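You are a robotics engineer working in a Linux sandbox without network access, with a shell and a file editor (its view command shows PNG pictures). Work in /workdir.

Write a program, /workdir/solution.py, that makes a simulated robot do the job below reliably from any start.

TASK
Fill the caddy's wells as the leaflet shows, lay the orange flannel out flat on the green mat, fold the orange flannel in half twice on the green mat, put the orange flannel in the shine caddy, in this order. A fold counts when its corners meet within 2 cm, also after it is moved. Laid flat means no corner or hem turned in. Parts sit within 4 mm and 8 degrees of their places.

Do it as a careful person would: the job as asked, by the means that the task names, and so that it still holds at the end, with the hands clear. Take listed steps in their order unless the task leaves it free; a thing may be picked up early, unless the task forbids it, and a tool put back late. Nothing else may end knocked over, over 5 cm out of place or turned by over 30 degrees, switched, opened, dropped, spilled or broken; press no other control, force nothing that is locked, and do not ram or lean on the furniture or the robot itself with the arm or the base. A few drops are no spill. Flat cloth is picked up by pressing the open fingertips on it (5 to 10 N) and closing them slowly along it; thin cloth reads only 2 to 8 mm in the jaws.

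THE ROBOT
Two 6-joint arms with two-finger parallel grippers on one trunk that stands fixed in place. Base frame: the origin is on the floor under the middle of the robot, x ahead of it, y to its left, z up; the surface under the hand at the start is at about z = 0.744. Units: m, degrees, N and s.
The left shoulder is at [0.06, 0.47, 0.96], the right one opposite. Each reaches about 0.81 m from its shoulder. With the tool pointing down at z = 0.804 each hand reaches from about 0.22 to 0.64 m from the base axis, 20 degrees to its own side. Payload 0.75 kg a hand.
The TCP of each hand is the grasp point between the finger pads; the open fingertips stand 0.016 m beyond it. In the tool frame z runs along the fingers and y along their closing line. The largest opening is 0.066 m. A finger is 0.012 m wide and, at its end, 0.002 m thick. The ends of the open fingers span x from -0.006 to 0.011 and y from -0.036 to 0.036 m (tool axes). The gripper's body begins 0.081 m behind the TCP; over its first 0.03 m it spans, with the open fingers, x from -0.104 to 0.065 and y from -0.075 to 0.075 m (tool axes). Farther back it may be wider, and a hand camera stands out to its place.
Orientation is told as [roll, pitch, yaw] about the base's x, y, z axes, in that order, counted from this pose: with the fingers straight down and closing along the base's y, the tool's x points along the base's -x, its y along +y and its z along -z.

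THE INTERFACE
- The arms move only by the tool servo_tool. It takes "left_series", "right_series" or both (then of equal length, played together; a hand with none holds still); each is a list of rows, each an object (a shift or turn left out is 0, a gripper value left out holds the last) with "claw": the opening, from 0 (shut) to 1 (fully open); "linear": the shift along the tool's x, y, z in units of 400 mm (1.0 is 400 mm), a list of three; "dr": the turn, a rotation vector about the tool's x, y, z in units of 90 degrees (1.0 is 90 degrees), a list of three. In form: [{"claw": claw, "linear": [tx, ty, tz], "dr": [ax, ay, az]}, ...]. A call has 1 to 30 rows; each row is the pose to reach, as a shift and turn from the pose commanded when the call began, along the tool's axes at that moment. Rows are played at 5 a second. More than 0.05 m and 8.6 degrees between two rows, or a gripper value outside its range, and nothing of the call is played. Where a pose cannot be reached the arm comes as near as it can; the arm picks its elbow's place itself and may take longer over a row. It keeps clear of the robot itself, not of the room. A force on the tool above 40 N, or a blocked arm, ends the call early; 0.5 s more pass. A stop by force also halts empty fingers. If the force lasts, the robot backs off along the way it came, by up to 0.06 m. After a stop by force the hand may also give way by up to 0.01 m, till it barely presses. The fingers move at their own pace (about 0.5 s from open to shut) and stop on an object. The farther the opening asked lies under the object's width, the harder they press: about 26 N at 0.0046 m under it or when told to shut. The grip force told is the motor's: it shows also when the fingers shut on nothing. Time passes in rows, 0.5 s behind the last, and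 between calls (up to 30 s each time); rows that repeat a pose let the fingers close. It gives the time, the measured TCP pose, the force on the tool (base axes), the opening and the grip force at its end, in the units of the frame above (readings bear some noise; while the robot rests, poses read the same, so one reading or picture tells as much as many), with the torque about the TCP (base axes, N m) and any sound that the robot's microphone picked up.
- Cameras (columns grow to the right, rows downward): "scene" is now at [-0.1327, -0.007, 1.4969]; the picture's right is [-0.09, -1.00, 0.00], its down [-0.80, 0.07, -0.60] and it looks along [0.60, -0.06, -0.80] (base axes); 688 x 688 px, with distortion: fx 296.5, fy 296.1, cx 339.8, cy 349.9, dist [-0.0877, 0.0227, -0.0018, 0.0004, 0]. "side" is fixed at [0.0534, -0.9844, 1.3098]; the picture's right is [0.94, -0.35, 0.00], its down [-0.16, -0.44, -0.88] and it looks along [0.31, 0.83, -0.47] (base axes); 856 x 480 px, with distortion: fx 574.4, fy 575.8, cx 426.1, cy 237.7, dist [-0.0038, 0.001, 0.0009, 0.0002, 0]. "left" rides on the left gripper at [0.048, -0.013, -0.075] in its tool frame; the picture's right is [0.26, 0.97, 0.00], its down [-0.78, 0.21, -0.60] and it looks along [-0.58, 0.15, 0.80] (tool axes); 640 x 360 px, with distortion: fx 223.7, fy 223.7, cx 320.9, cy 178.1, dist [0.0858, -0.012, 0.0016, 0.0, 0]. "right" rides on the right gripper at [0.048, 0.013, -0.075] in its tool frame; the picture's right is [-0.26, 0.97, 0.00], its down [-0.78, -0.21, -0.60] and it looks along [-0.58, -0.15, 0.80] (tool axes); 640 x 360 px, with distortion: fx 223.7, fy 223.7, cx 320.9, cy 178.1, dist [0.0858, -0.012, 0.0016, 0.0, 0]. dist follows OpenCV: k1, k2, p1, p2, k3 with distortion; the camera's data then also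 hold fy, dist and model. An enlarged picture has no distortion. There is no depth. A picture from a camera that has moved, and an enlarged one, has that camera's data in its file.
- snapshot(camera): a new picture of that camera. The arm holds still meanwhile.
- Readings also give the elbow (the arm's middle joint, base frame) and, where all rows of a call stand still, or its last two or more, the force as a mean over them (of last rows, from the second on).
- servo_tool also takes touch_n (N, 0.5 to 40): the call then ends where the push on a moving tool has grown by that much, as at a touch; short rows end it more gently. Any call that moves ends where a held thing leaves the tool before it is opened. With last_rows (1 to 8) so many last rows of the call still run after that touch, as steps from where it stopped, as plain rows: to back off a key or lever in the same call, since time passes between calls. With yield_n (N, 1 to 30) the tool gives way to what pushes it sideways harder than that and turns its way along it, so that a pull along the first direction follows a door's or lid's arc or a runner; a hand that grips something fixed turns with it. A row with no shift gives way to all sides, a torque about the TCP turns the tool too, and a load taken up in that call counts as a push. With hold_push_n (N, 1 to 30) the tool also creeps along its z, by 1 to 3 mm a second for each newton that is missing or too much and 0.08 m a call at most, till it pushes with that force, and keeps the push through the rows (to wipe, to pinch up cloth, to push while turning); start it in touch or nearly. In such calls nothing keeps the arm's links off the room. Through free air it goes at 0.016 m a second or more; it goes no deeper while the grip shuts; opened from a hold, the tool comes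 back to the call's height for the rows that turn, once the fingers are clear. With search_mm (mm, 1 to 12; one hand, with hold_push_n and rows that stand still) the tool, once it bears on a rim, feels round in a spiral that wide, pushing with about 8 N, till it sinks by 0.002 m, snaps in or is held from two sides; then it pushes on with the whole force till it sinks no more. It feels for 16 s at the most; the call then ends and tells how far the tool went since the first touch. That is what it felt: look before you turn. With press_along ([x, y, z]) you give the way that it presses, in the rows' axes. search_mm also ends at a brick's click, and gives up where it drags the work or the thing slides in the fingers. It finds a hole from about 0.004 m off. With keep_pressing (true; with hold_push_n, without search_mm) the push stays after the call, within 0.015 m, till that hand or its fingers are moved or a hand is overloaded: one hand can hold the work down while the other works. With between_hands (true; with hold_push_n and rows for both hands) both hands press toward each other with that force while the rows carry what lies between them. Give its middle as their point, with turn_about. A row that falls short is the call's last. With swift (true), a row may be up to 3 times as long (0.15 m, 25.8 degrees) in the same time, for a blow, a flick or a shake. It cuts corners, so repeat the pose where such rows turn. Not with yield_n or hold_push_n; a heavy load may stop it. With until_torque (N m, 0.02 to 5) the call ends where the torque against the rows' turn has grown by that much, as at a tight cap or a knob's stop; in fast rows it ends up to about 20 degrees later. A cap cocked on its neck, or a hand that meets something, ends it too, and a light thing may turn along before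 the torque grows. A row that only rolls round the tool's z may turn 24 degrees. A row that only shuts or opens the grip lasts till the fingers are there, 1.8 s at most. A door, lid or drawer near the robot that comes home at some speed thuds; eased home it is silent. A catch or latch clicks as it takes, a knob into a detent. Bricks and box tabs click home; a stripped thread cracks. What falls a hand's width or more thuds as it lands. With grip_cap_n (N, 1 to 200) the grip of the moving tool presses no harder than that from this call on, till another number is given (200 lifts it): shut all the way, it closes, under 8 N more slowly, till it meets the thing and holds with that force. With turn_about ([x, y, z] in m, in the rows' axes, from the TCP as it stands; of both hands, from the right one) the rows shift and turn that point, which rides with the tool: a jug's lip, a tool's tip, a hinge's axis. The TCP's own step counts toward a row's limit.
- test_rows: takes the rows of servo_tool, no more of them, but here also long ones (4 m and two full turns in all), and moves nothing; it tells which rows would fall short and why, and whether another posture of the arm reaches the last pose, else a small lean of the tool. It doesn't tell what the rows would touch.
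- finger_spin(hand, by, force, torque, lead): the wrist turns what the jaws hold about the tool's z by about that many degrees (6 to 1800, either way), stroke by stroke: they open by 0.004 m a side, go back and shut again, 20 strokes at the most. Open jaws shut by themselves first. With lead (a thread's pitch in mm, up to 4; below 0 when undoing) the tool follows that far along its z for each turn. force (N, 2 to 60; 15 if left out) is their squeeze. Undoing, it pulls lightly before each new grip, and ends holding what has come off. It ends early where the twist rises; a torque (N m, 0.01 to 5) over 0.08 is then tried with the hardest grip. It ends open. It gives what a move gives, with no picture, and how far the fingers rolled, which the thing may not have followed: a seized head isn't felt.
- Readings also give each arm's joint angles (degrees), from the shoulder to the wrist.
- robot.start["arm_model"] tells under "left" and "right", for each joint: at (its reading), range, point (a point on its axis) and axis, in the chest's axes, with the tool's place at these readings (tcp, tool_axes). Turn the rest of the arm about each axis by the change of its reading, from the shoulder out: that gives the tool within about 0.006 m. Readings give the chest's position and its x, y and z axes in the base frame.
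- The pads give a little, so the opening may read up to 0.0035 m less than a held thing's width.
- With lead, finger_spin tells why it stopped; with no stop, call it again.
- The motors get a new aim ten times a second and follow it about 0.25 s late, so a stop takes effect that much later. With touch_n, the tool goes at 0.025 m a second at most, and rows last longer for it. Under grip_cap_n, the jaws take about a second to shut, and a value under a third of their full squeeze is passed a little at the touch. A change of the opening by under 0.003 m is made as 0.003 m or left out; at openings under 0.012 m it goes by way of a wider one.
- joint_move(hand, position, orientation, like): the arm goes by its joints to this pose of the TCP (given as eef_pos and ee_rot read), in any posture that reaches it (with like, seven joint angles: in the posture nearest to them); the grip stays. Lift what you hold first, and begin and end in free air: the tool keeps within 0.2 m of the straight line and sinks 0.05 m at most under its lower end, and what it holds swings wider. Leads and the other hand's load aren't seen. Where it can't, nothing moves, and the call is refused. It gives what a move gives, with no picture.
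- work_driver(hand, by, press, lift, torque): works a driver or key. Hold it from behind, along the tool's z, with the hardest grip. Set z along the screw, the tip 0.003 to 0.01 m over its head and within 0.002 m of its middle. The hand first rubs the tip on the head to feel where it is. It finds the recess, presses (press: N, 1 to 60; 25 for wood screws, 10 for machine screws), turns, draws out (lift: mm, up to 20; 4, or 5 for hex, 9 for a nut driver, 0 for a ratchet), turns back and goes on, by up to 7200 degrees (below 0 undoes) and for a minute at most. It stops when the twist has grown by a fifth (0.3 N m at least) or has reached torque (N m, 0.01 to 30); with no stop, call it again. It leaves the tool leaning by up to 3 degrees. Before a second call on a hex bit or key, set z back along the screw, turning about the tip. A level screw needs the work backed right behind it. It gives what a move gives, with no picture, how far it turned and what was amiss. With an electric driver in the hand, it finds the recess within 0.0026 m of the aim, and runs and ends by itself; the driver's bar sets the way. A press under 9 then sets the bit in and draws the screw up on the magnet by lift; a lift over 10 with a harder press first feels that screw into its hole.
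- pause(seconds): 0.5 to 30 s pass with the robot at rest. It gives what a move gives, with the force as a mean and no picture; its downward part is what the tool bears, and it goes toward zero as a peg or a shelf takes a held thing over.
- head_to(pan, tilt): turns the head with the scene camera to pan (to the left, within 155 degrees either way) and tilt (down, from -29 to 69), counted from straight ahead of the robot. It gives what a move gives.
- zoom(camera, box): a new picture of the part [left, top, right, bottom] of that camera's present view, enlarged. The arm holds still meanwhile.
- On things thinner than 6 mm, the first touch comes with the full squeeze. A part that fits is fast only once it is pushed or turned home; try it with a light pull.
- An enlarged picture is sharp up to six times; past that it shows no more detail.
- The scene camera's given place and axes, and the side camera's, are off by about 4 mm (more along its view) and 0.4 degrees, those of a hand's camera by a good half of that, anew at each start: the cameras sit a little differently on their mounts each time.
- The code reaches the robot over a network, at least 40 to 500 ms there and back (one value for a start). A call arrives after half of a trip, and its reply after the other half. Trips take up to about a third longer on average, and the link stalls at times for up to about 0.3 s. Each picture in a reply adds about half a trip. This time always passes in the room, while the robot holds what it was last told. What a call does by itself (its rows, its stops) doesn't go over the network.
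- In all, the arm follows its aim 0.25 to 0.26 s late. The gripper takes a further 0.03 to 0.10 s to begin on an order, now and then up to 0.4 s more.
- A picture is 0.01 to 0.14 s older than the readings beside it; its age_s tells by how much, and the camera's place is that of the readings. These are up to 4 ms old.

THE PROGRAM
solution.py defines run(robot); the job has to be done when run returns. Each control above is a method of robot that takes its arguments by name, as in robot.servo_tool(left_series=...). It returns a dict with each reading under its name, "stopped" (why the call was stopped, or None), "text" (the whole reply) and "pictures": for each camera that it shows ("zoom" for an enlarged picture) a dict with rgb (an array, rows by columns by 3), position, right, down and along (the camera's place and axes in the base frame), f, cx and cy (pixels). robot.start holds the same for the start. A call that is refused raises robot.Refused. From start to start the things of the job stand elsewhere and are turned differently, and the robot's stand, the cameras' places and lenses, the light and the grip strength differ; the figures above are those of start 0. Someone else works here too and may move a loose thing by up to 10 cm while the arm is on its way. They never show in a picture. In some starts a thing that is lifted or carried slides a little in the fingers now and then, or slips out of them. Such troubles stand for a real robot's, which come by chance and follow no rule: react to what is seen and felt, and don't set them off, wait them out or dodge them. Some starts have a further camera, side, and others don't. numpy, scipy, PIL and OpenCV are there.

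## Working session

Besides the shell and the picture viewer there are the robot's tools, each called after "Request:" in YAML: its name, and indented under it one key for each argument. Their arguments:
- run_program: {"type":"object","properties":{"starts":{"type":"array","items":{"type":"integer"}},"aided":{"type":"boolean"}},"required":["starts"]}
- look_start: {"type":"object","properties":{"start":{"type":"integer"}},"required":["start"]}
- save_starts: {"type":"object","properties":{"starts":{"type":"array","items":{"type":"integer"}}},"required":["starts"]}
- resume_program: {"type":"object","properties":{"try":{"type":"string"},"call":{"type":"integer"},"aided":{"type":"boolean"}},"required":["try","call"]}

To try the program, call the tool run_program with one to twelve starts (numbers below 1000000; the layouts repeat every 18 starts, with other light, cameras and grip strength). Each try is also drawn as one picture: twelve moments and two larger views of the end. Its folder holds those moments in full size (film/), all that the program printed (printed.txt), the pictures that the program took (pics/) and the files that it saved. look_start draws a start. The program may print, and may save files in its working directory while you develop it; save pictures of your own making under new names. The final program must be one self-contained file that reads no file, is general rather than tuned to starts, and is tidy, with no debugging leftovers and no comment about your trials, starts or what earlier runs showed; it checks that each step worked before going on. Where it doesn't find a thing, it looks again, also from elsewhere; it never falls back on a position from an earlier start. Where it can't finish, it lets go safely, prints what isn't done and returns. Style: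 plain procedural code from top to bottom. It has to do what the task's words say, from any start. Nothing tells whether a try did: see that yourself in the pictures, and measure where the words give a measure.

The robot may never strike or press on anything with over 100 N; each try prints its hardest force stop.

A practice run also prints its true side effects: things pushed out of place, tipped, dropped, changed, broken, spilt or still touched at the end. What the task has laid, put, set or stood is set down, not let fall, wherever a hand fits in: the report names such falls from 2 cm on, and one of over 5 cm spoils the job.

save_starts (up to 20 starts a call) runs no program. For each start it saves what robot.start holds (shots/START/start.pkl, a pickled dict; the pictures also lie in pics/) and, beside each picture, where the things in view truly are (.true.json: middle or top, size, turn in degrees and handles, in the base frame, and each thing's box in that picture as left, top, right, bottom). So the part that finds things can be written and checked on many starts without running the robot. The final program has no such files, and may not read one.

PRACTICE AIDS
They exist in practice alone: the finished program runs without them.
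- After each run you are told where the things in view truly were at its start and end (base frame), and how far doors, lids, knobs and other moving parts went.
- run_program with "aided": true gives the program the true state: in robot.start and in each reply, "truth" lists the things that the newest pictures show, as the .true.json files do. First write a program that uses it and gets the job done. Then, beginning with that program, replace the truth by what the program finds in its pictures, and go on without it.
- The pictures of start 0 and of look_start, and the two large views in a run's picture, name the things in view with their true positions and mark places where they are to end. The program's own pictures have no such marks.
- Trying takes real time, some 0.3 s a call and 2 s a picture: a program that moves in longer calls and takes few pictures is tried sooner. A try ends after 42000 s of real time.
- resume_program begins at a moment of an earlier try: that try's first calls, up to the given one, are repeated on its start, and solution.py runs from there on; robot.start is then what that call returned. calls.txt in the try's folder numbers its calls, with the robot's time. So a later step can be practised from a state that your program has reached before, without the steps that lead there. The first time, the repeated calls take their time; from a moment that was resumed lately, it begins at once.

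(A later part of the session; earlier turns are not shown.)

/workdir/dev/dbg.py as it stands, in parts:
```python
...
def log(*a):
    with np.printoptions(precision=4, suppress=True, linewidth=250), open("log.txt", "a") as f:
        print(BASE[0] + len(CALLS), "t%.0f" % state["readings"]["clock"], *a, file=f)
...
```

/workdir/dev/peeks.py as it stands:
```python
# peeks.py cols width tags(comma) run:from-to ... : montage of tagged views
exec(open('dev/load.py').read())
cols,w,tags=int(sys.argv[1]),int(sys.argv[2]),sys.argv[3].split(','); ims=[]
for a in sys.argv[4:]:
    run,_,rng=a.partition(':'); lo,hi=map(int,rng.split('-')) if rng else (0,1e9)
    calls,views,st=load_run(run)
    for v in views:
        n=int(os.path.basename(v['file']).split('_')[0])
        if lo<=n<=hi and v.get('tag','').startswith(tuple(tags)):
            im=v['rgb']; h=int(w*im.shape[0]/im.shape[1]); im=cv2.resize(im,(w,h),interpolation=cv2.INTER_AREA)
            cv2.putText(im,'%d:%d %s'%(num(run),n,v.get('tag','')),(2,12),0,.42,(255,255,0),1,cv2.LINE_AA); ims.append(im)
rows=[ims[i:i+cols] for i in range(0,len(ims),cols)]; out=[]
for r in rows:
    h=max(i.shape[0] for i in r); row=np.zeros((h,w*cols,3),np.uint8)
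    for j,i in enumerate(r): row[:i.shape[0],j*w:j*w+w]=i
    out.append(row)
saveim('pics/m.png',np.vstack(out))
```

```bash
cd /workdir; cat > dev/fl2.sh <<'E'
#!/bin/bash
# fl2.sh run : flatten log
sed -E 's/np\.(int64|float64)//g; s/([0-9]\.[0-9]{3})[0-9]+/\1/g; s/  +/ /g; s/\[ /[/g; s/array//g' $1/log.txt | sed -n '/MARK filled/,$p' | grep -E "FIRST|TAKE|SECOND|STRETCH|CLOTH look|SHORT|STOP|REFUS|FREE|THICK|PAIRS|DOUBLED|TRAY" | sed -E 's/CLOTH look //; s/ \[\[.*//; s/ t[0-9]+//' | cut -c1-${2:-110}
E
chmod +x dev/fl2.sh; for s in 1 7 16; do echo == $s; dev/fl2.sh runs/071_start$s; done; python3 dev/peeks.py 8 200 "look" runs/071_start7 runs/071_start16
```

```text
== 1
206 round0 A 0.430 S [184. 257. 181. 130.] G [41. 34. 8. 23.] D 25 0.37
206 FIRST (([0.541, 0.287 ]), '0.03') False
229 TAKE left True 0.004 corner 0.03 true 0.019
243 drag A 0.414 S [132. 216. 434. 183.] G [0. 108. 36. 1.] D 35 0.4
255 TAKE left True 0.002 corner 0.18 true 0.043
261 held A 0.377 S [279. 140. 210. 158.] G [38. 0. 36. 15.] D 31 0.35
261 SECOND (([0.388, 0.017]), '0.61 0.03')
273 TAKE right True 0.002 corner 0.61 true 0.024
280 STRETCH 0.332 0.318 [0.002, 0.002]
295 held A 0.608 S [201. 252. 407. 228.] G [0. 135. 3. 4.] D 42 0.55
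295 SECOND (([0.359, -0.047 ]), '0.89 0.45')
307 TAKE right True 0.002 corner 0.89 true 0.039
314 STRETCH 0.301 0.287 [0.002, 0.002]
337 round1 A 0.381 S [346. 144. 158. 157.] G [44. 2. 21. 40.] D 29 0.34
337 FIRST (([0.444, -0.073]), '0.22') False
349 TAKE left True 0.003 corner 0.22 true 0.028
364 drag A 0.658 S [248. 203. 290. 163.] G [30. 8. 16. 4.] D 22 0.59
387 TAKE left True 0.002 corner 0.73 true 0.022
393 held A 0.464 S [78. 326. 483. 159.] G [10. 130. 24. 3.] D 38 0.45
393 SECOND (([0.340, -0.003]), '0.42 0.00')
405 TAKE right True 0.002 corner 0.42 true 0.029
413 STRETCH 0.369 0.357 [0.002, 0.002]
428 held A 0.548 S [364. 171. 104. 240.] G [19. 4. 3. 32.] D 43 0.49
428 SECOND (([0.367, 0.017]), '0.49 0.40')
440 TAKE right True 0.003 corner 0.49 true 0.008
453 RETAKE right True 0.004
457 STRETCH 0.206 0.196 [0.002, 0.004]
472 round2 A 0.579 S [387. 210. 90. 240.] G [9. 0. 1. 19.] D 33 0.5
472 FIRST (([0.277, 0.026]), '0.09') False
481 STOPPED servo_tool stopped in row 8 (left hand): the held thing left the tool; the commanded pose is now t
483 STOPPED servo_tool stopped in row 4 (left hand): the held thing left the tool; the commanded pose is now t
488 TAKE left True 0.002 corner 0.09 true 0.022
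505 drag A 0.609 S [352. 190. 324. 248.] G [6. 88. 9. 107.] D 42 0.54
517 TAKE left True 0.002 corner 0.28 true 0.022
523 held A 0.541 S [164. 172. 401. 205.] G [12. 42. 52. 4.] D 27 0.54
523 SECOND (([0.344, -0.025]), '0.54 0.00')
535 TAKE right True 0.003 corner 0.54 true 0.024
548 RETAKE right True 0.002
554 STRETCH 0.344 0.331 [0.002, 0.002]
569 held A 0.567 S [179. 274. 325. 220.] G [26. 11. 46. 1.] D 21 0.51
569 SECOND (([0.349, 0.015]), '0.86 0.84')
580 TAKE right True 0.003 corner 0.86 true 0.035
583 STRETCH 0.217 0.207 [0.002, 0.003]
598 round3 A 0.991 S [248. 261. 276. 294.] G [8. 1. 7. 7.] D 16 0.91
598 FIRST (([0.304, 0.051]), '0.65') False
621 TAKE left True 0.002 corner 0.65 true 0.030
626 held A 0.625 S [186. 227. 458. 207.] G [1. 99. 68. 25.] D 35 0.58
626 SECOND (([0.408, -0.025]), '0.55 0.00')
637 TAKE right True 0.002 corner 0.55 true 0.026
644 STRETCH 0.367 0.355 [0.002, 0.002]
659 held A 0.508 S [309. 170. 113. 206.] G [6. 14. 4. 7.] D 44 0.46
659 SECOND (([0.367, 0.035]), '0.92 0.27')
671 TAKE right True 0.006 corner 0.92 true 0.009
684 RETAKE right True 0.003
689 STRETCH 0.204 0.190 [0.002, 0.003]
704 round4 A 1.015 S [262. 278. 283. 277.] G [9. 3. 17. 39.] D 27 0.9
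704 FIRST (([0.286, 0.045]), '0.34') False
727 TAKE left False 0.000 corner 0.34 true 0.050
730 round5 A 1.014 S [262. 279. 282. 274.] G [10. 1. 18. 36.] D 26 0.9
730 FIRST (([0.533, 0.008]), '0.28') False
742 TAKE left True 0.002 corner 0.28 true 0.011
758 drag A 0.495 S [142. 186. 392. 182.] G [3. 32. 14. 0.] D 12 0.49
770 TAKE left True 0.004 corner 0.03 true 0.040
776 held A 0.461 S [387. 156. 159. 178.] G [18. 3. 5. 43.] D 16 0.44
776 SECOND (([0.491, -0.019]), '0.27 0.00')
788 TAKE right True 0.002 corner 0.27 true 0.037
794 STRETCH 0.355 0.345 [0.003, 0.003]
809 held A 0.424 S [395. 181. 94. 203.] G [30. 3. 2. 20.] D 31 0.4
809 SECOND (([0.540, -0.167]), '0.13 0.00')
821 TAKE right True 0.002 corner 0.13 true 0.032
826 STRETCH 0.361 0.346 [0.003, 0.002]
== 7
210 round0 A 0.368 S [173. 151. 150. 205.] G [18. 20. 21. 23.] D 19 0.32
210 FIRST (([0.597, 0.109]), '0.47') False
220 TAKE left True 0.002 corner 0.47 true 0.018
226 held A 0.444 S [365. 237. 247. 246.] G [79. 9. 96. 4.] D 36 0.41
226 SECOND (([0.379, -0.022]), '0.54 0.00')
238 TAKE right True 0.002 corner 0.54 true 0.033
246 STRETCH 0.381 0.368 [0.002, 0.002]
261 held A 0.424 S [372. 191. 69. 217.] G [22. 0. 5. 10.] D 31 0.38
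261 SECOND (([0.44 , -0.082]), '0.03 0.02')
273 TAKE right True 0.005 corner 0.03 true 0.025
278 STRETCH 0.283 0.273 [0.002, 0.004]
303 round1 A 0.436 S [389. 212. 75. 203.] G [16. 3. 0. 34.] D 31 0.41
303 FIRST (([0.319, -0.022 ]), '0.76') False
315 TAKE left True 0.002 corner 0.76 true 0.026
320 held A 0.302 S [288. 275. 27. 141.] G [81. 7. 10. 21.] D 48 0.29
320 SECOND None
333 round2 A 0.345 S [284. 233. 108. 227.] G [65. 2. 63. 16.] D 24 0.33
333 FIRST (([0.399, 0.361]), '0.57') False
345 TAKE left True 0.002 corner 0.57 true 0.023
350 held A 0.341 S [172. 198. 248. 191.] G [2. 35. 2. 65.] D 29 0.32
350 SECOND (([0.387 , 0.057]), '0.36 0.05')
362 TAKE right True 0.003 corner 0.36 true 0.027
371 STRETCH 0.316 0.303 [0.001, 0.003]
385 held A 0.418 S [377. 188. 95. 202.] G [32. 2. 1. 69.] D 30 0.39
385 SECOND (([0.440, -0.091]), '0.26 0.28')
397 TAKE right True 0.002 corner 0.26 true 0.016
409 STRETCH 0.362 0.347 [0.001, 0.002]
435 round3 A 0.639 S [310. 151. 310. 325.] G [1. 55. 1. 53.] D 20 0.58
435 FIRST (([0.305, 0.040]), '0.54') True
447 TAKE left True 0.002 corner 0.54 true 0.032
449 held A 0.325 S [447. 220. 55. 250.] G [8. 1. 1. 81.] D 50 0.53
449 SECOND (([0.500, -0.142]), '0.24 0.16')
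461 TAKE right True 0.002 corner 0.24 true 0.032
465 STRETCH 0.227 0.217 [0.002, 0.001]
480 round4 A 0.985 S [275. 260. 259. 276.] G [9. 5. 2. 1.] D 8 0.92
480 FIRST (([0.283, 0.042]), '0.29') True
492 TAKE left True 0.002 corner 0.29 true 0.037
494 held A 0.652 S [201. 143. 242. 380.] G [2. 2. 48. 51.] D 70 0.87
494 SECOND (([0.259, -0.202]), '0.60 0.42')
505 TAKE right True 0.002 corner 0.60 true 0.032
509 STRETCH 0.219 0.197 [0.001, 0.002]
524 round5 A 1.015 S [273. 274. 273. 274.] G [37. 6. 1. 1.] D 26 0.95
524 FIRST (([0.268, 0.037]), '0.52') True
534 TAKE left True 0.003 corner 0.52 true 0.033
536 held A 0.615 S [231. 132. 232. 397.] G [7. 1. 39. 80.] D 64 0.88
536 SECOND (([0.266, -0.223]), '0.62 0.63')
547 TAKE right True 0.002 corner 0.62 true 0.029
550 STRETCH 0.215 0.203 [0.002, 0.002]
== 16
211 round0 A 0.368 S [174. 133. 148. 240.] G [12. 4. 28. 30.] D 18 0.3
211 FIRST (([0.516, 0.418 ]), '0.30') False
223 TAKE left True 0.002 corner 0.30 true 0.045
239 drag A 0.382 S [418. 166. 96. 235.] G [13. 1. 1. 125.] D 34 0.35
259 TAKE left True 0.002 corner 0.84 true 0.030
265 held A 0.517 S [176. 169. 356. 173.] G [6. 31. 49. 25.] D 26 0.49
265 SECOND (([0.392, 0.006]), '0.33 0.00')
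277 TAKE right True 0.002 corner 0.33 true 0.035
285 STRETCH 0.367 0.355 [0.002, 0.002]
300 held A 0.535 S [199. 271. 301. 177.] G [8. 14. 20. 5.] D 15 0.47
300 SECOND (([0.362, 0.061]), '0.30 0.19')
310 TAKE right True 0.002 corner 0.30 true 0.036
314 STRETCH 0.222 0.208 [0.002, 0.001]
329 round1 A 0.963 S [221. 267. 289. 295.] G [12. 13. 5. 13.] D 25 0.86
329 FIRST (([0.285, -0.151]), '0.84') False
339 TAKE left True 0.002 corner 0.84 true 0.043
344 held A 0.467 S [160. 136. 375. 184.] G [5. 1. 32. 7.] D 23 0.43
344 SECOND (([0.363, 0.001 ]), '0.27 0.00')
356 TAKE right True 0.003 corner 0.27 true 0.043
362 STRETCH 0.346 0.335 [0.002, 0.002]
377 held A 0.452 S [436. 221. 47. 258.] G [75. 0. 18. 45.] D 35 0.41
377 SECOND (([0.393, 0.040]), '0.25 0.05')
387 TAKE right True 0.002 corner 0.25 true 0.013
392 STRETCH 0.222 0.208 [0.002, 0.002]
407 round2 A 1.044 S [276. 281. 268. 280.] G [3. 7. 14. 2.] D 16 0.95
407 FIRST (([0.550, 0.139]), '0.56') True
419 TAKE left True 0.003 corner 0.56 true 0.020
421 held A 0.986 S [252. 259. 277. 292.] G [14. 4. 25. 1.] D 21 0.9
421 SECOND (([0.575, -0.120]), '0.43 0.44')
434 TAKE right True 0.003 corner 0.43 true 0.027
438 STRETCH 0.233 0.211 [0.002, 0.002]
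454 round3 A 1.011 S [277. 270. 274. 261.] G [0. 7. 10. 5.] D 11 0.9
454 FIRST (([0.529, 0.124]), '0.71') True
466 TAKE left True 0.003 corner 0.71 true 0.020
468 held A 0.970 S [246. 263. 284. 271.] G [5. 8. 11. 6.] D 11 0.85
468 SECOND (([0.522, -0.135]), '0.68 0.65')
480 TAKE right True 0.003 corner 0.68 true 0.037
484 STRETCH 0.230 0.210 [0.002, 0.003]
499 round4 A 1.038 S [278. 270. 273. 271.] G [0. 8. 8. 2.] D 12 0.92
499 FIRST (([0.532, 0.134]), '0.57') True
511 TAKE left True 0.002 corner 0.57 true 0.021
513 held A 0.972 S [242. 259. 286. 279.] G [8. 11. 6. 3.] D 20 0.86
513 SECOND (([0.536, -0.130]), '0.57 0.58')
526 TAKE right True 0.002 corner 0.57 true 0.031
530 STRETCH 0.236 0.217 [0.003, 0.002]
546 round5 A 1.030 S [277. 269. 274. 269.] G [0. 7. 9. 6.] D 11 0.92
546 FIRST (([0.528, 0.131]), '0.78') True
558 TAKE left True 0.002 corner 0.78 true 0.020
560 held A 0.963 S [243. 258. 286. 277.] G [1. 11. 7. 8.] D 12 0.85
560 SECOND (([0.531, -0.125]), '0.66 0.56')
572 TAKE right True 0.002 corner 0.66 true 0.033
576 STRETCH 0.226 0.214 [0.002, 0.002]
```

View /workdir/pics/m.png

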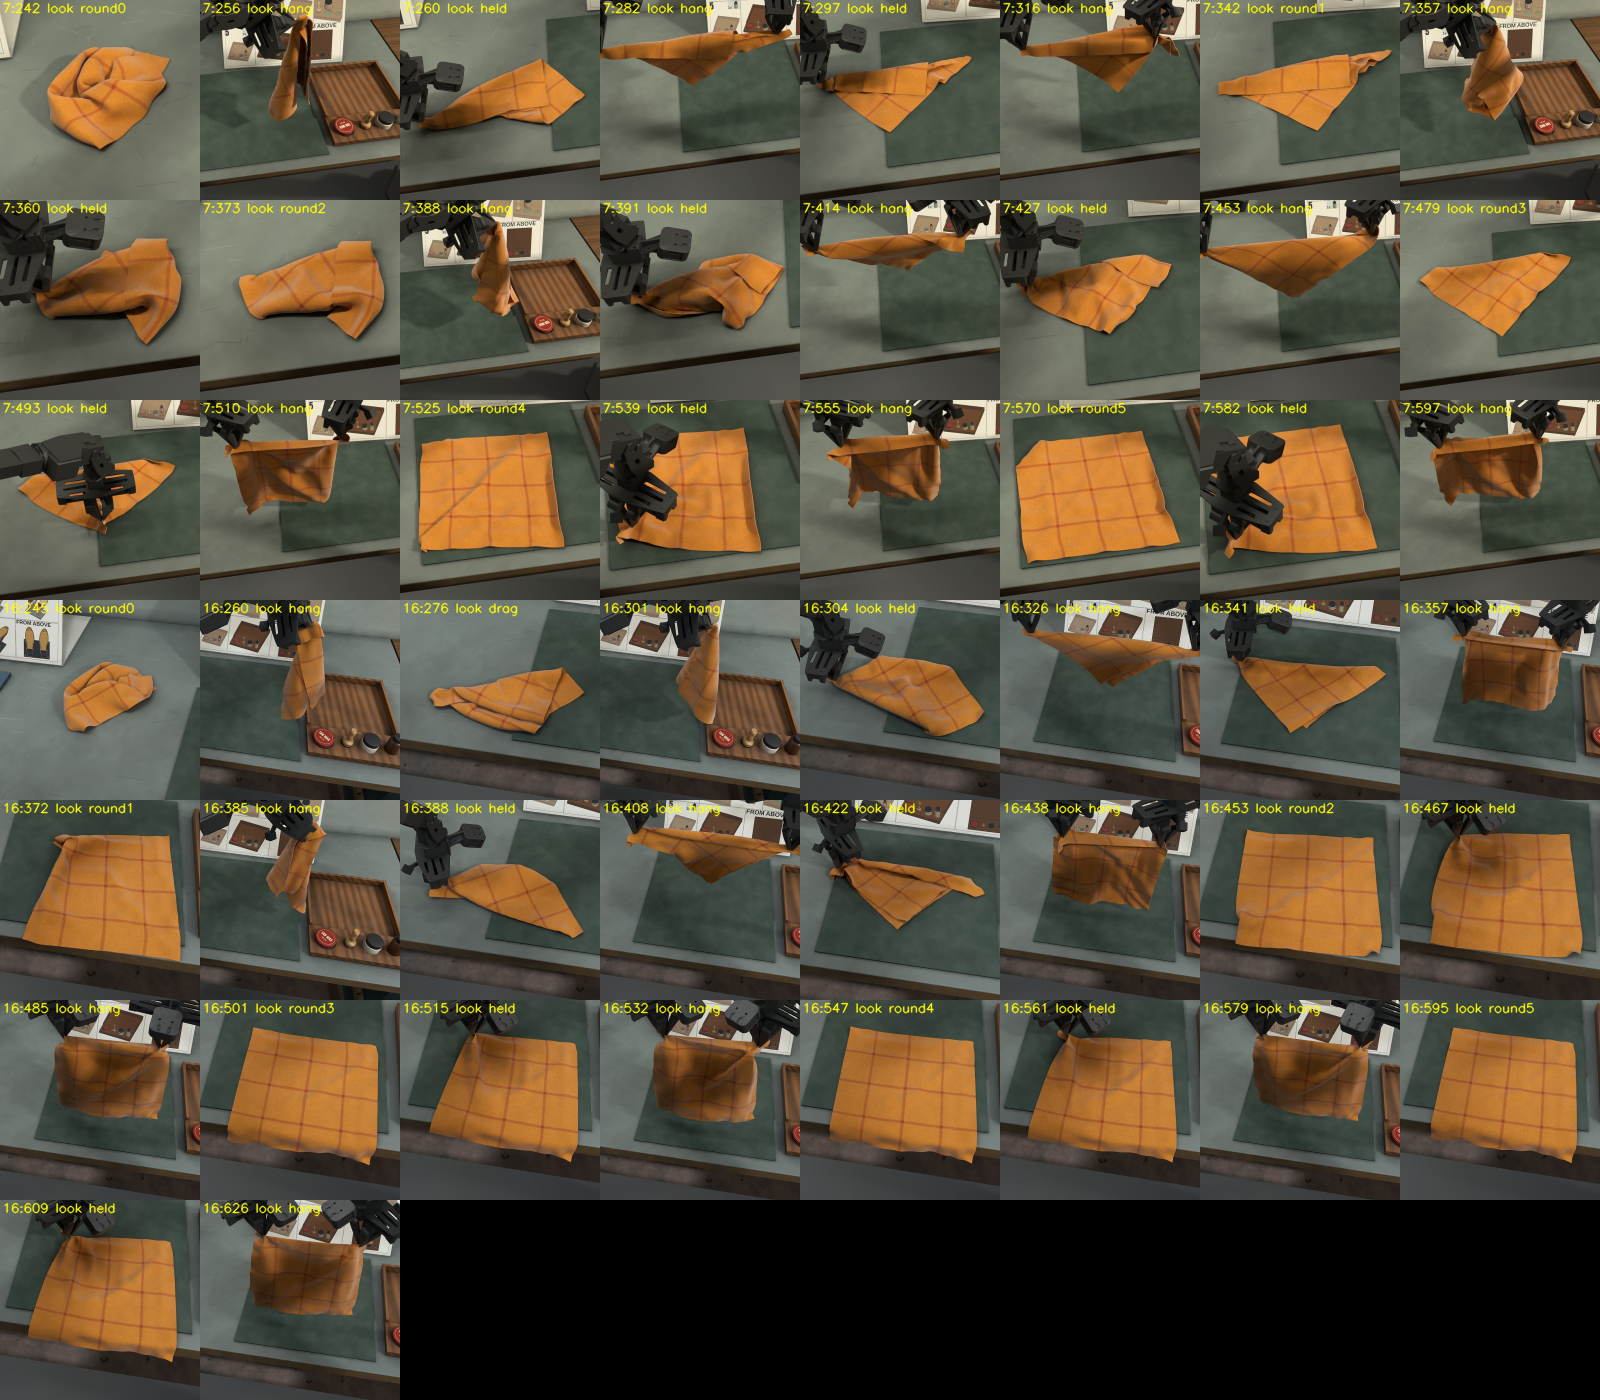

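```bash
cd /workdir && python3 dev/peeks.py 10 180 "look" runs/071_start1 runs/071_start3
```

```text
(no output)
```

View /workdir/pics/m.png

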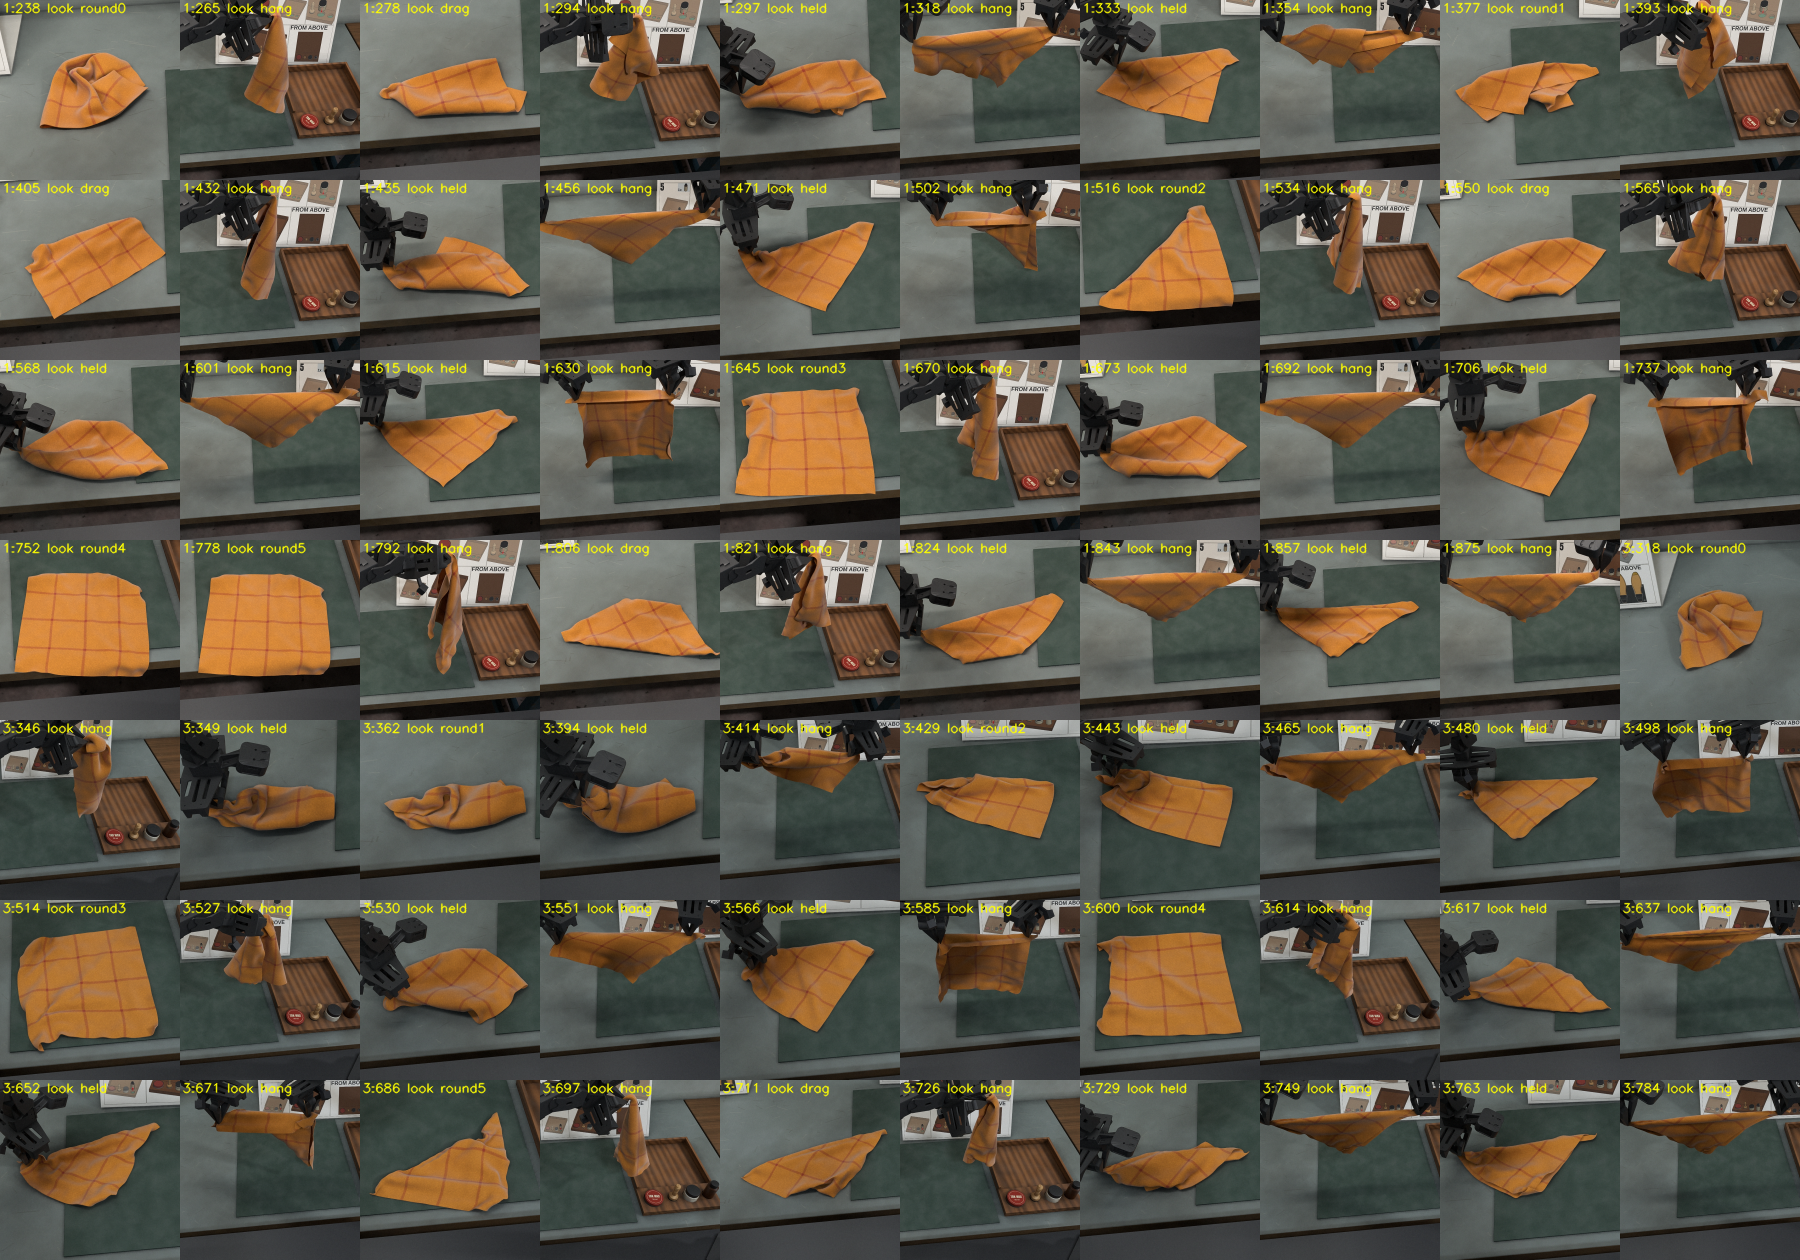

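```bash
cd /workdir && python3 dev/peeks.py 11 165 "look" runs/071_start5 runs/071_start12 runs/071_start14; for s in 3 5 12 14; do echo == $s; dev/fl2.sh runs/071_start$s | grep -E "round|STRETCH|STOP|SHORT" | sed -E 's/ S \[.*\] D [0-9]+//; s/ \[0.*//' | tr '\n' ';' | cut -c1-900; echo; done
```

```text
== 3
282 round0 A 0.400 0.35;324 round1 A 0.269 0.26;333 STOPPED servo_tool stopped in row 10 (left hand): the held thing left the tool; the commanded pose is now ;348 STOPPED servo_tool stopped in row 9 (left hand): the held thing left the tool; the commanded pose is now t;373 STRETCH 0.227 0.216;389 round2 A 0.460 0.42;424 STRETCH 0.331 0.320;456 STRETCH 0.205 0.186;472 round3 A 0.924 0.88;508 STRETCH 0.326 0.310;541 STRETCH 0.226 0.206;556 round4 A 0.865 0.81;592 STRETCH 0.372 0.359;625 STRETCH 0.225 0.209;640 round5 A 0.463 0.44;702 STRETCH 0.366 0.356;737 STRETCH 0.372 0.360;

== 5
204 round0 A 0.421 0.32;268 STRETCH 0.351 0.340;306 STOPPED servo_tool stopped in row 1 (right hand): the held thing left the tool; the commanded pose is now ;321 round1 A 0.530 0.5;386 STRETCH 0.367 0.355;421 STRETCH 0.318 0.303;447 round2 A 0.438 0.4;509 STRETCH 0.314 0.302;542 STRETCH 0.299 0.285;567 round3 A 0.372 0.34;628 STRETCH 0.340 0.329;658 STRETCH 0.187 0.174;674 round4 A 0.452 0.43;737 STRETCH 0.366 0.355;770 STRETCH 0.336 0.321;796 round5 A 0.442 0.42;856 STRETCH 0.376 0.371;889 STRETCH 0.252 0.239;

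== 12
204 round0 A 0.352 0.29;276 STRETCH 0.312 0.297;308 STRETCH 0.291 0.274;335 round1 A 0.702 0.65;377 STRETCH 0.248 0.228;392 round2 A 0.985 0.94;419 STRETCH 0.219 0.209;434 round3 A 0.987 0.94;463 STRETCH 0.230 0.211;478 round4 A 0.990 0.94;505 STRETCH 0.217 0.207;520 round5 A 0.968 0.93;557 STRETCH 0.355 0.338;591 STRETCH 0.328 0.317;

== 14
213 round0 A 0.430 0.37;289 STRETCH 0.341 0.329;319 STRETCH 0.212 0.200;334 round1 A 0.438 0.42;362 round2 A 0.233 0.21;427 STRETCH 0.377 0.363;460 STRETCH 0.232 0.216;475 round3 A 0.934 0.87;505 STRETCH 0.229 0.210;520 round4 A 0.898 0.84;549 STRETCH 0.218 0.206;564 round5 A 0.986 0.94;595 STRETCH 0.239 0.226;
```

View /workdir/pics/m.png

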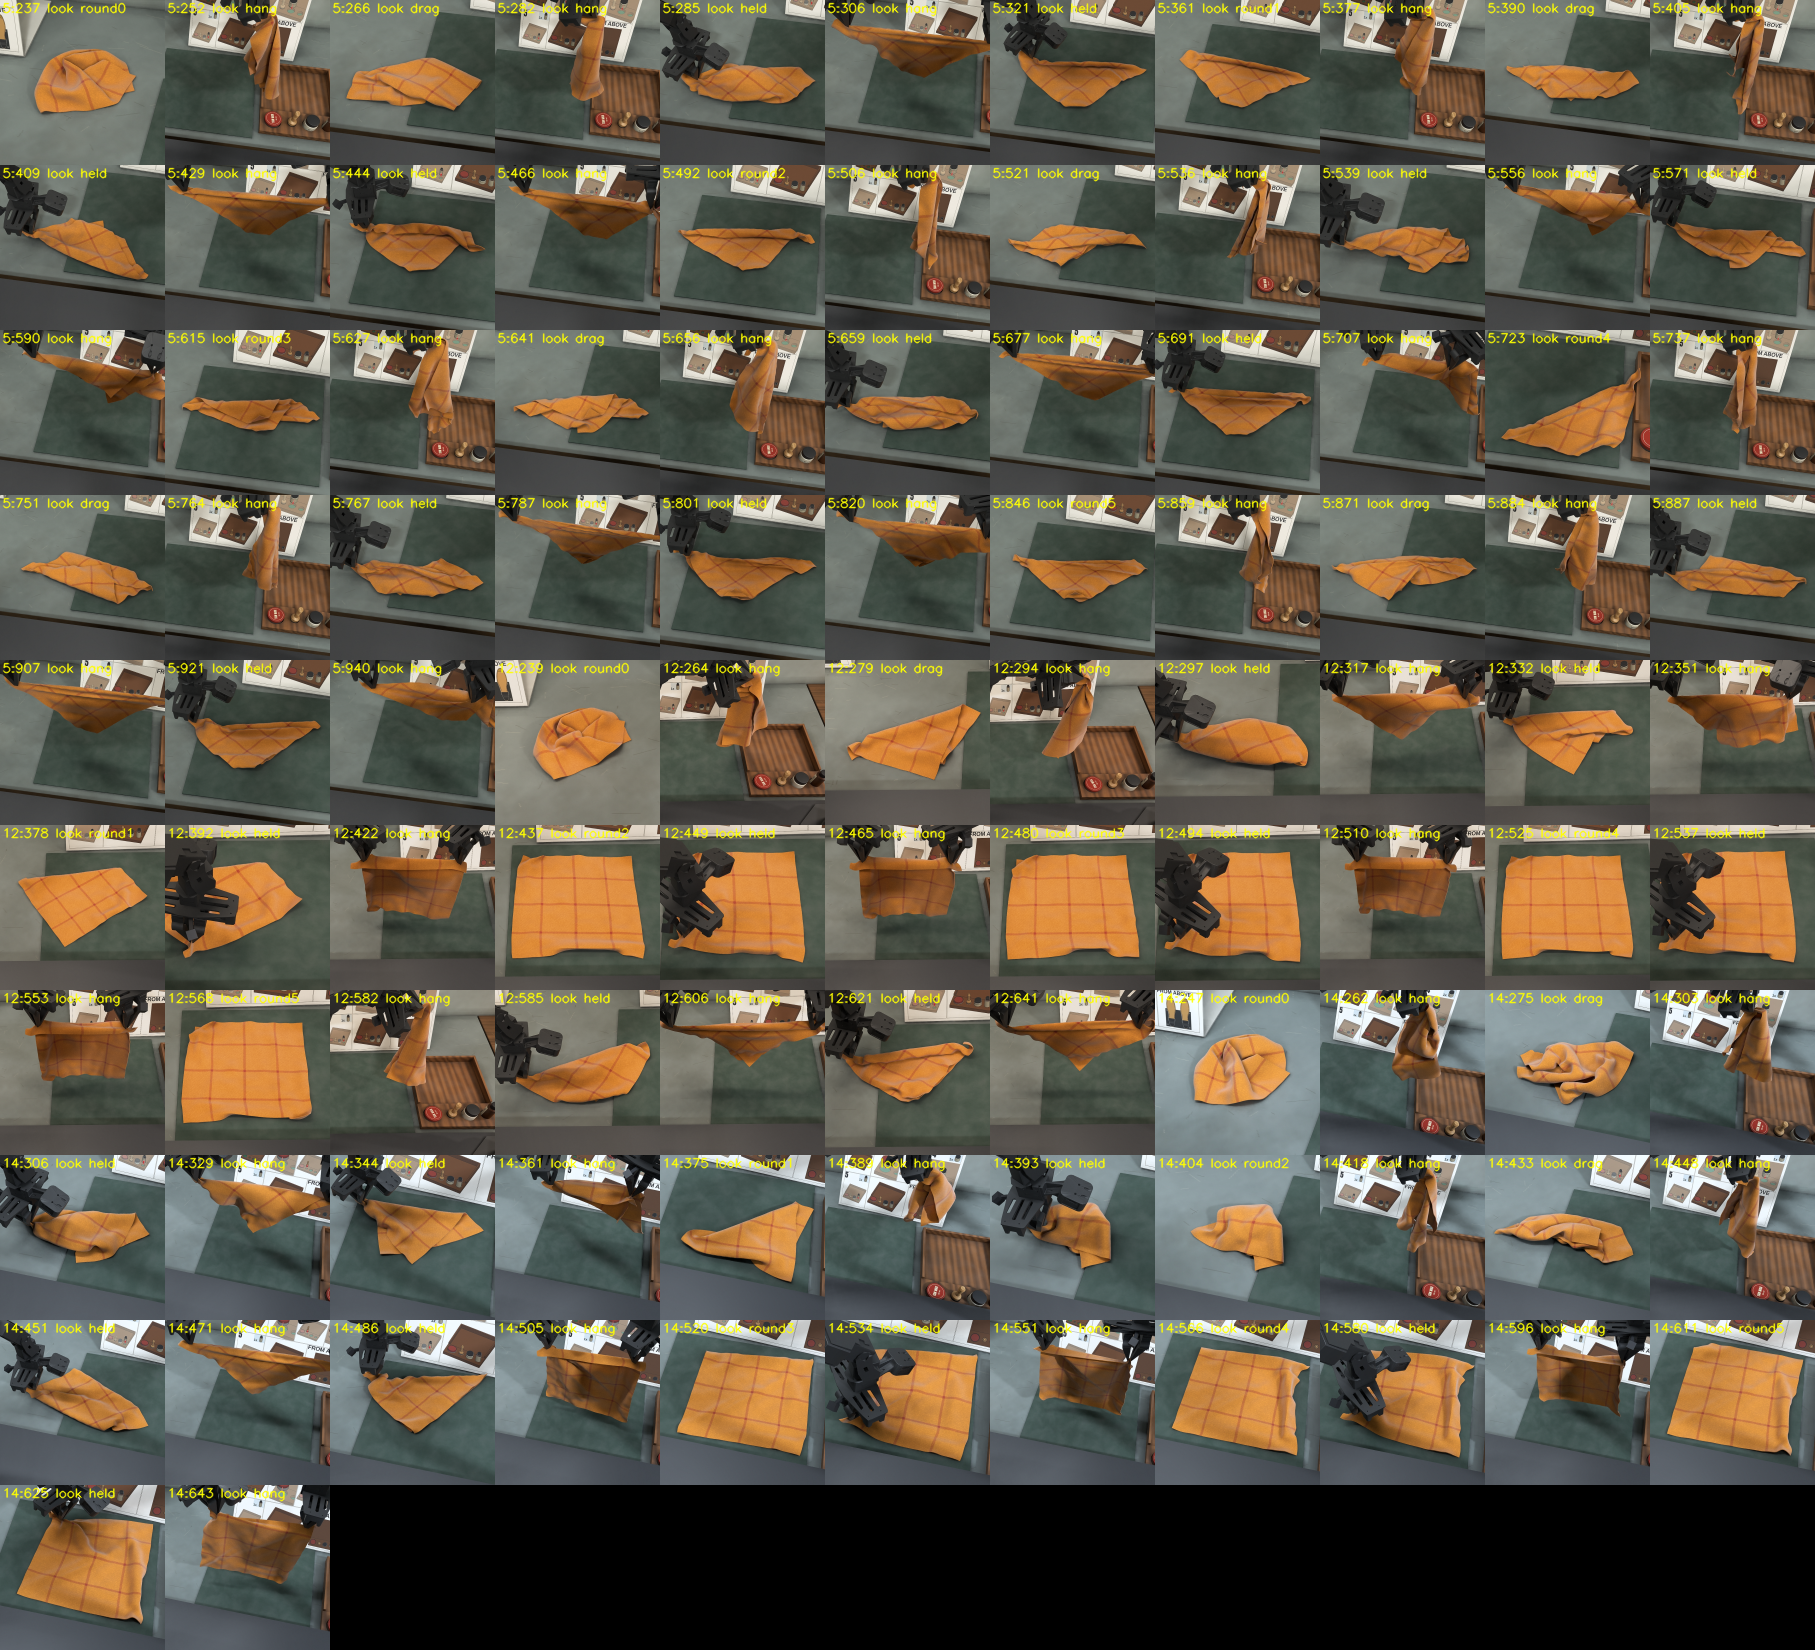

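```bash
cd /workdir; R=runs/071_start; python3 dev/peeks.py 4 420 "look round" ${R}1:640-760 ${R}3:510-605 ${R}7:520-575 ${R}12:430-440 ${R}12:560-570 ${R}14:515-615 ${R}16:370-375
```

```text
(no output)
```

View /workdir/pics/m.png

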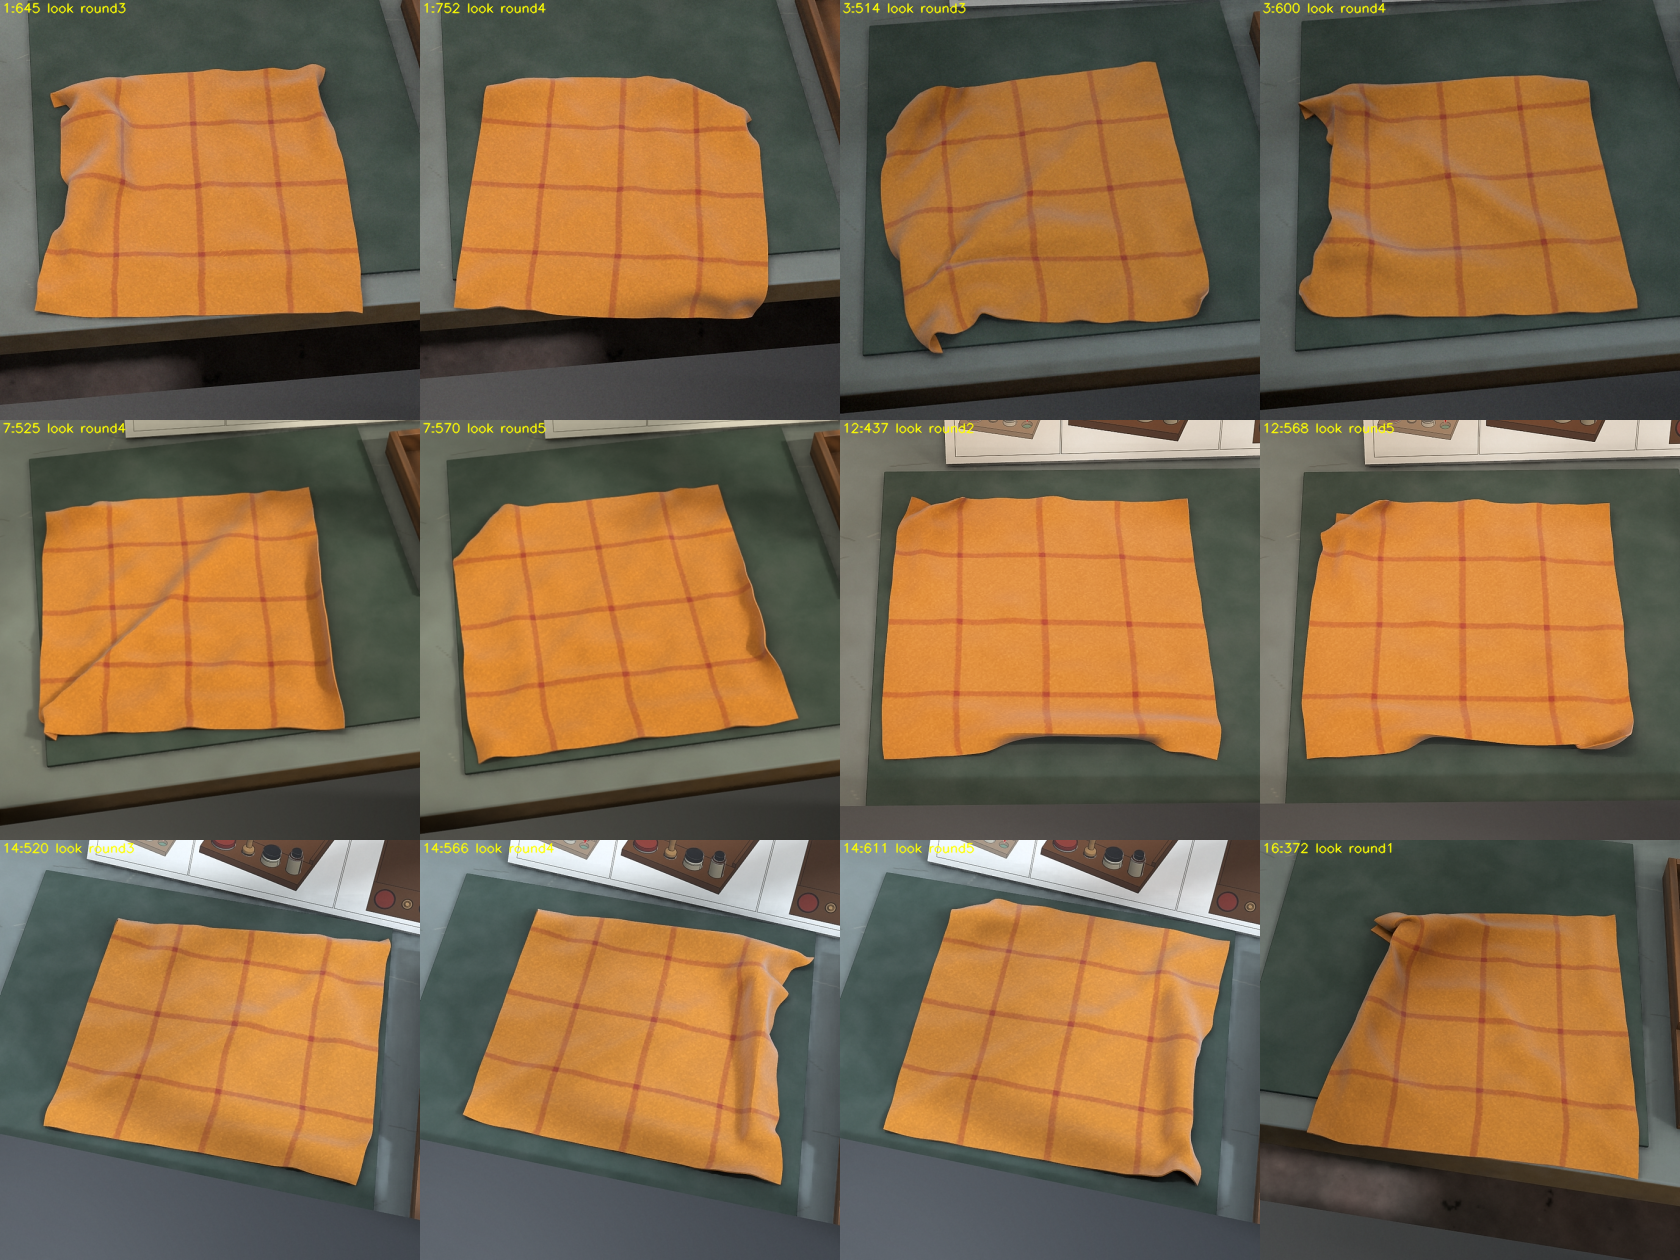

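```bash
cd /workdir
for s in 3 5 12 14; do echo == $s; dev/fl2.sh runs/071_start$s | grep -E "TAKE|STRETCH|SECOND|round" | sed -E 's/ S \[.*\] D [0-9]+//; s/STRETCH [0-9.]+ ([0-9.]+).*/ST \1/; s/^[0-9]+ //; s/SECOND .*\x27(.*)\x27\)/2nd \1/; s/TAKE (.)[a-z]+ True/\1/; s/corner /c/; s/true /t/; s/0\././g' | tr '\n' ';' | sed 's/round/\nround/g'; echo; done;  python3 dev/peeks.py 4 420 "look h" runs/071_start5:283-325 runs/071_start5:425-447 runs/071_start5:785-803 runs/071_start5:905-923
```

```text
== 3

round0 A .400 .35;l .004 c.42 t.018;REl .003;SECOND None;
round1 A .269 .26;l .004 c.45 t.002;REl .004;2nd .13 .02;r .004 c.13 t.013;ST .216;
round2 A .460 .42;l .002 c.24 t.036;2nd .60 .29;r .002 c.60 t.036;ST .320;2nd .43 .01;r .002 c.43 t.007;ST .186;
round3 A .924 .88;l .002 c.55 t.031;2nd .17 .02;r .003 c.17 t.028;ST .310;2nd .81 .10;r .002 c.81 t.022;ST .206;
round4 A .865 .81;l .002 c.66 t.027;2nd .09 .00;r .002 c.09 t.031;ST .359;2nd .05 .01;r .003 c.05 t.022;ST .209;
round5 A .463 .44;l .002 c.16 t.035;l .004 c.02 t.031;2nd .10 .00;r .004 c.10 t.035;ST .356;2nd .13 .00;r .003 c.13 t.035;ST .360;
== 5

round0 A .421 .32;l .003 c.13 t.055;l .002 c.16 t.027;2nd .39 .00;r .002 c.39 t.033;ST .340;2nd .06 .00;TAKE right False .000 c.06 t.017;
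round1 A .530 .5;l .003 c.27 t.036;l .003 c.36 t.039;2nd .09 .00;r .002 c.09 t.034;ST .355;2nd .09 .04;r .006 c.09 t.057;ST .303;
round2 A .438 .4;l .003 c.11 t.038;l .004 c.26 t.028;2nd .11 .01;r .004 c.11 t.071;ST .302;2nd .11 .03;r .003 c.11 t.064;ST .285;
round3 A .372 .34;l .003 c.24 t.035;l .004 c.19 t.040;2nd .20 .00;r .004 c.20 t.037;ST .329;2nd .09 .00;r .004 c.09 t.018;ST .174;
round4 A .452 .43;l .008 c.24 t.031;l .004 c.05 t.040;2nd .23 .00;r .003 c.23 t.034;ST .355;2nd .04 .00;r .003 c.04 t.033;ST .321;
round5 A .442 .42;l .004 c.17 t.041;l .003 c.05 t.033;2nd .01 .00;r .004 c.01 t.038;ST .371;2nd .02 .03;r .003 c.02 t.033;ST .239;
== 12

round0 A .352 .29;l .002 c.15 t.026;l .002 c.83 t.035;2nd .18 .03;r .003 c.18 t.010;ST .297;2nd .12 .06;r .002 c.12 t.037;ST .274;
round1 A .702 .65;l .002 c.90 t.035;2nd .12 .14;r .002 c.12 t.033;ST .228;
round2 A .985 .94;l .002 c.93 t.034;2nd .78 .75;r .002 c.78 t.033;ST .209;
round3 A .987 .94;l .002 c.92 t.035;2nd .61 .59;r .002 c.61 t.035;ST .211;
round4 A .990 .94;l .002 c.92 t.035;2nd .74 .68;r .002 c.74 t.037;ST .207;
round5 A .968 .93;l .002 c.92 t.034;2nd .06 .00;r .010 c.06 t.031;ST .338;2nd .05 .01;r .002 c.05 t.018;ST .317;
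== 14

round0 A .430 .37;l .003 c.34 t.024;l .006 c.16 t.011;2nd .45 .04;r .002 c.45 t.030;ST .329;2nd .43 .36;r .004 c.43 t.028;ST .200;
round1 A .438 .42;l .003 c.81 t.034;SECOND None;
round2 A .233 .21;l .003 c.20 t.028;l .002 c.67 t.037;2nd .62 .00;r .002 c.62 t.034;ST .363;2nd .58 .11;r .002 c.58 t.028;ST .216;
round3 A .934 .87;l .002 c.63 t.023;2nd .75 .65;r .002 c.75 t.024;ST .210;
round4 A .898 .84;l .002 c.67 t.031;2nd .26 .28;r .003 c.26 t.021;ST .206;
round5 A .986 .94;l .002 c.20 t.024;2nd .83 .76;r .002 c.83 t.029;ST .226;
```

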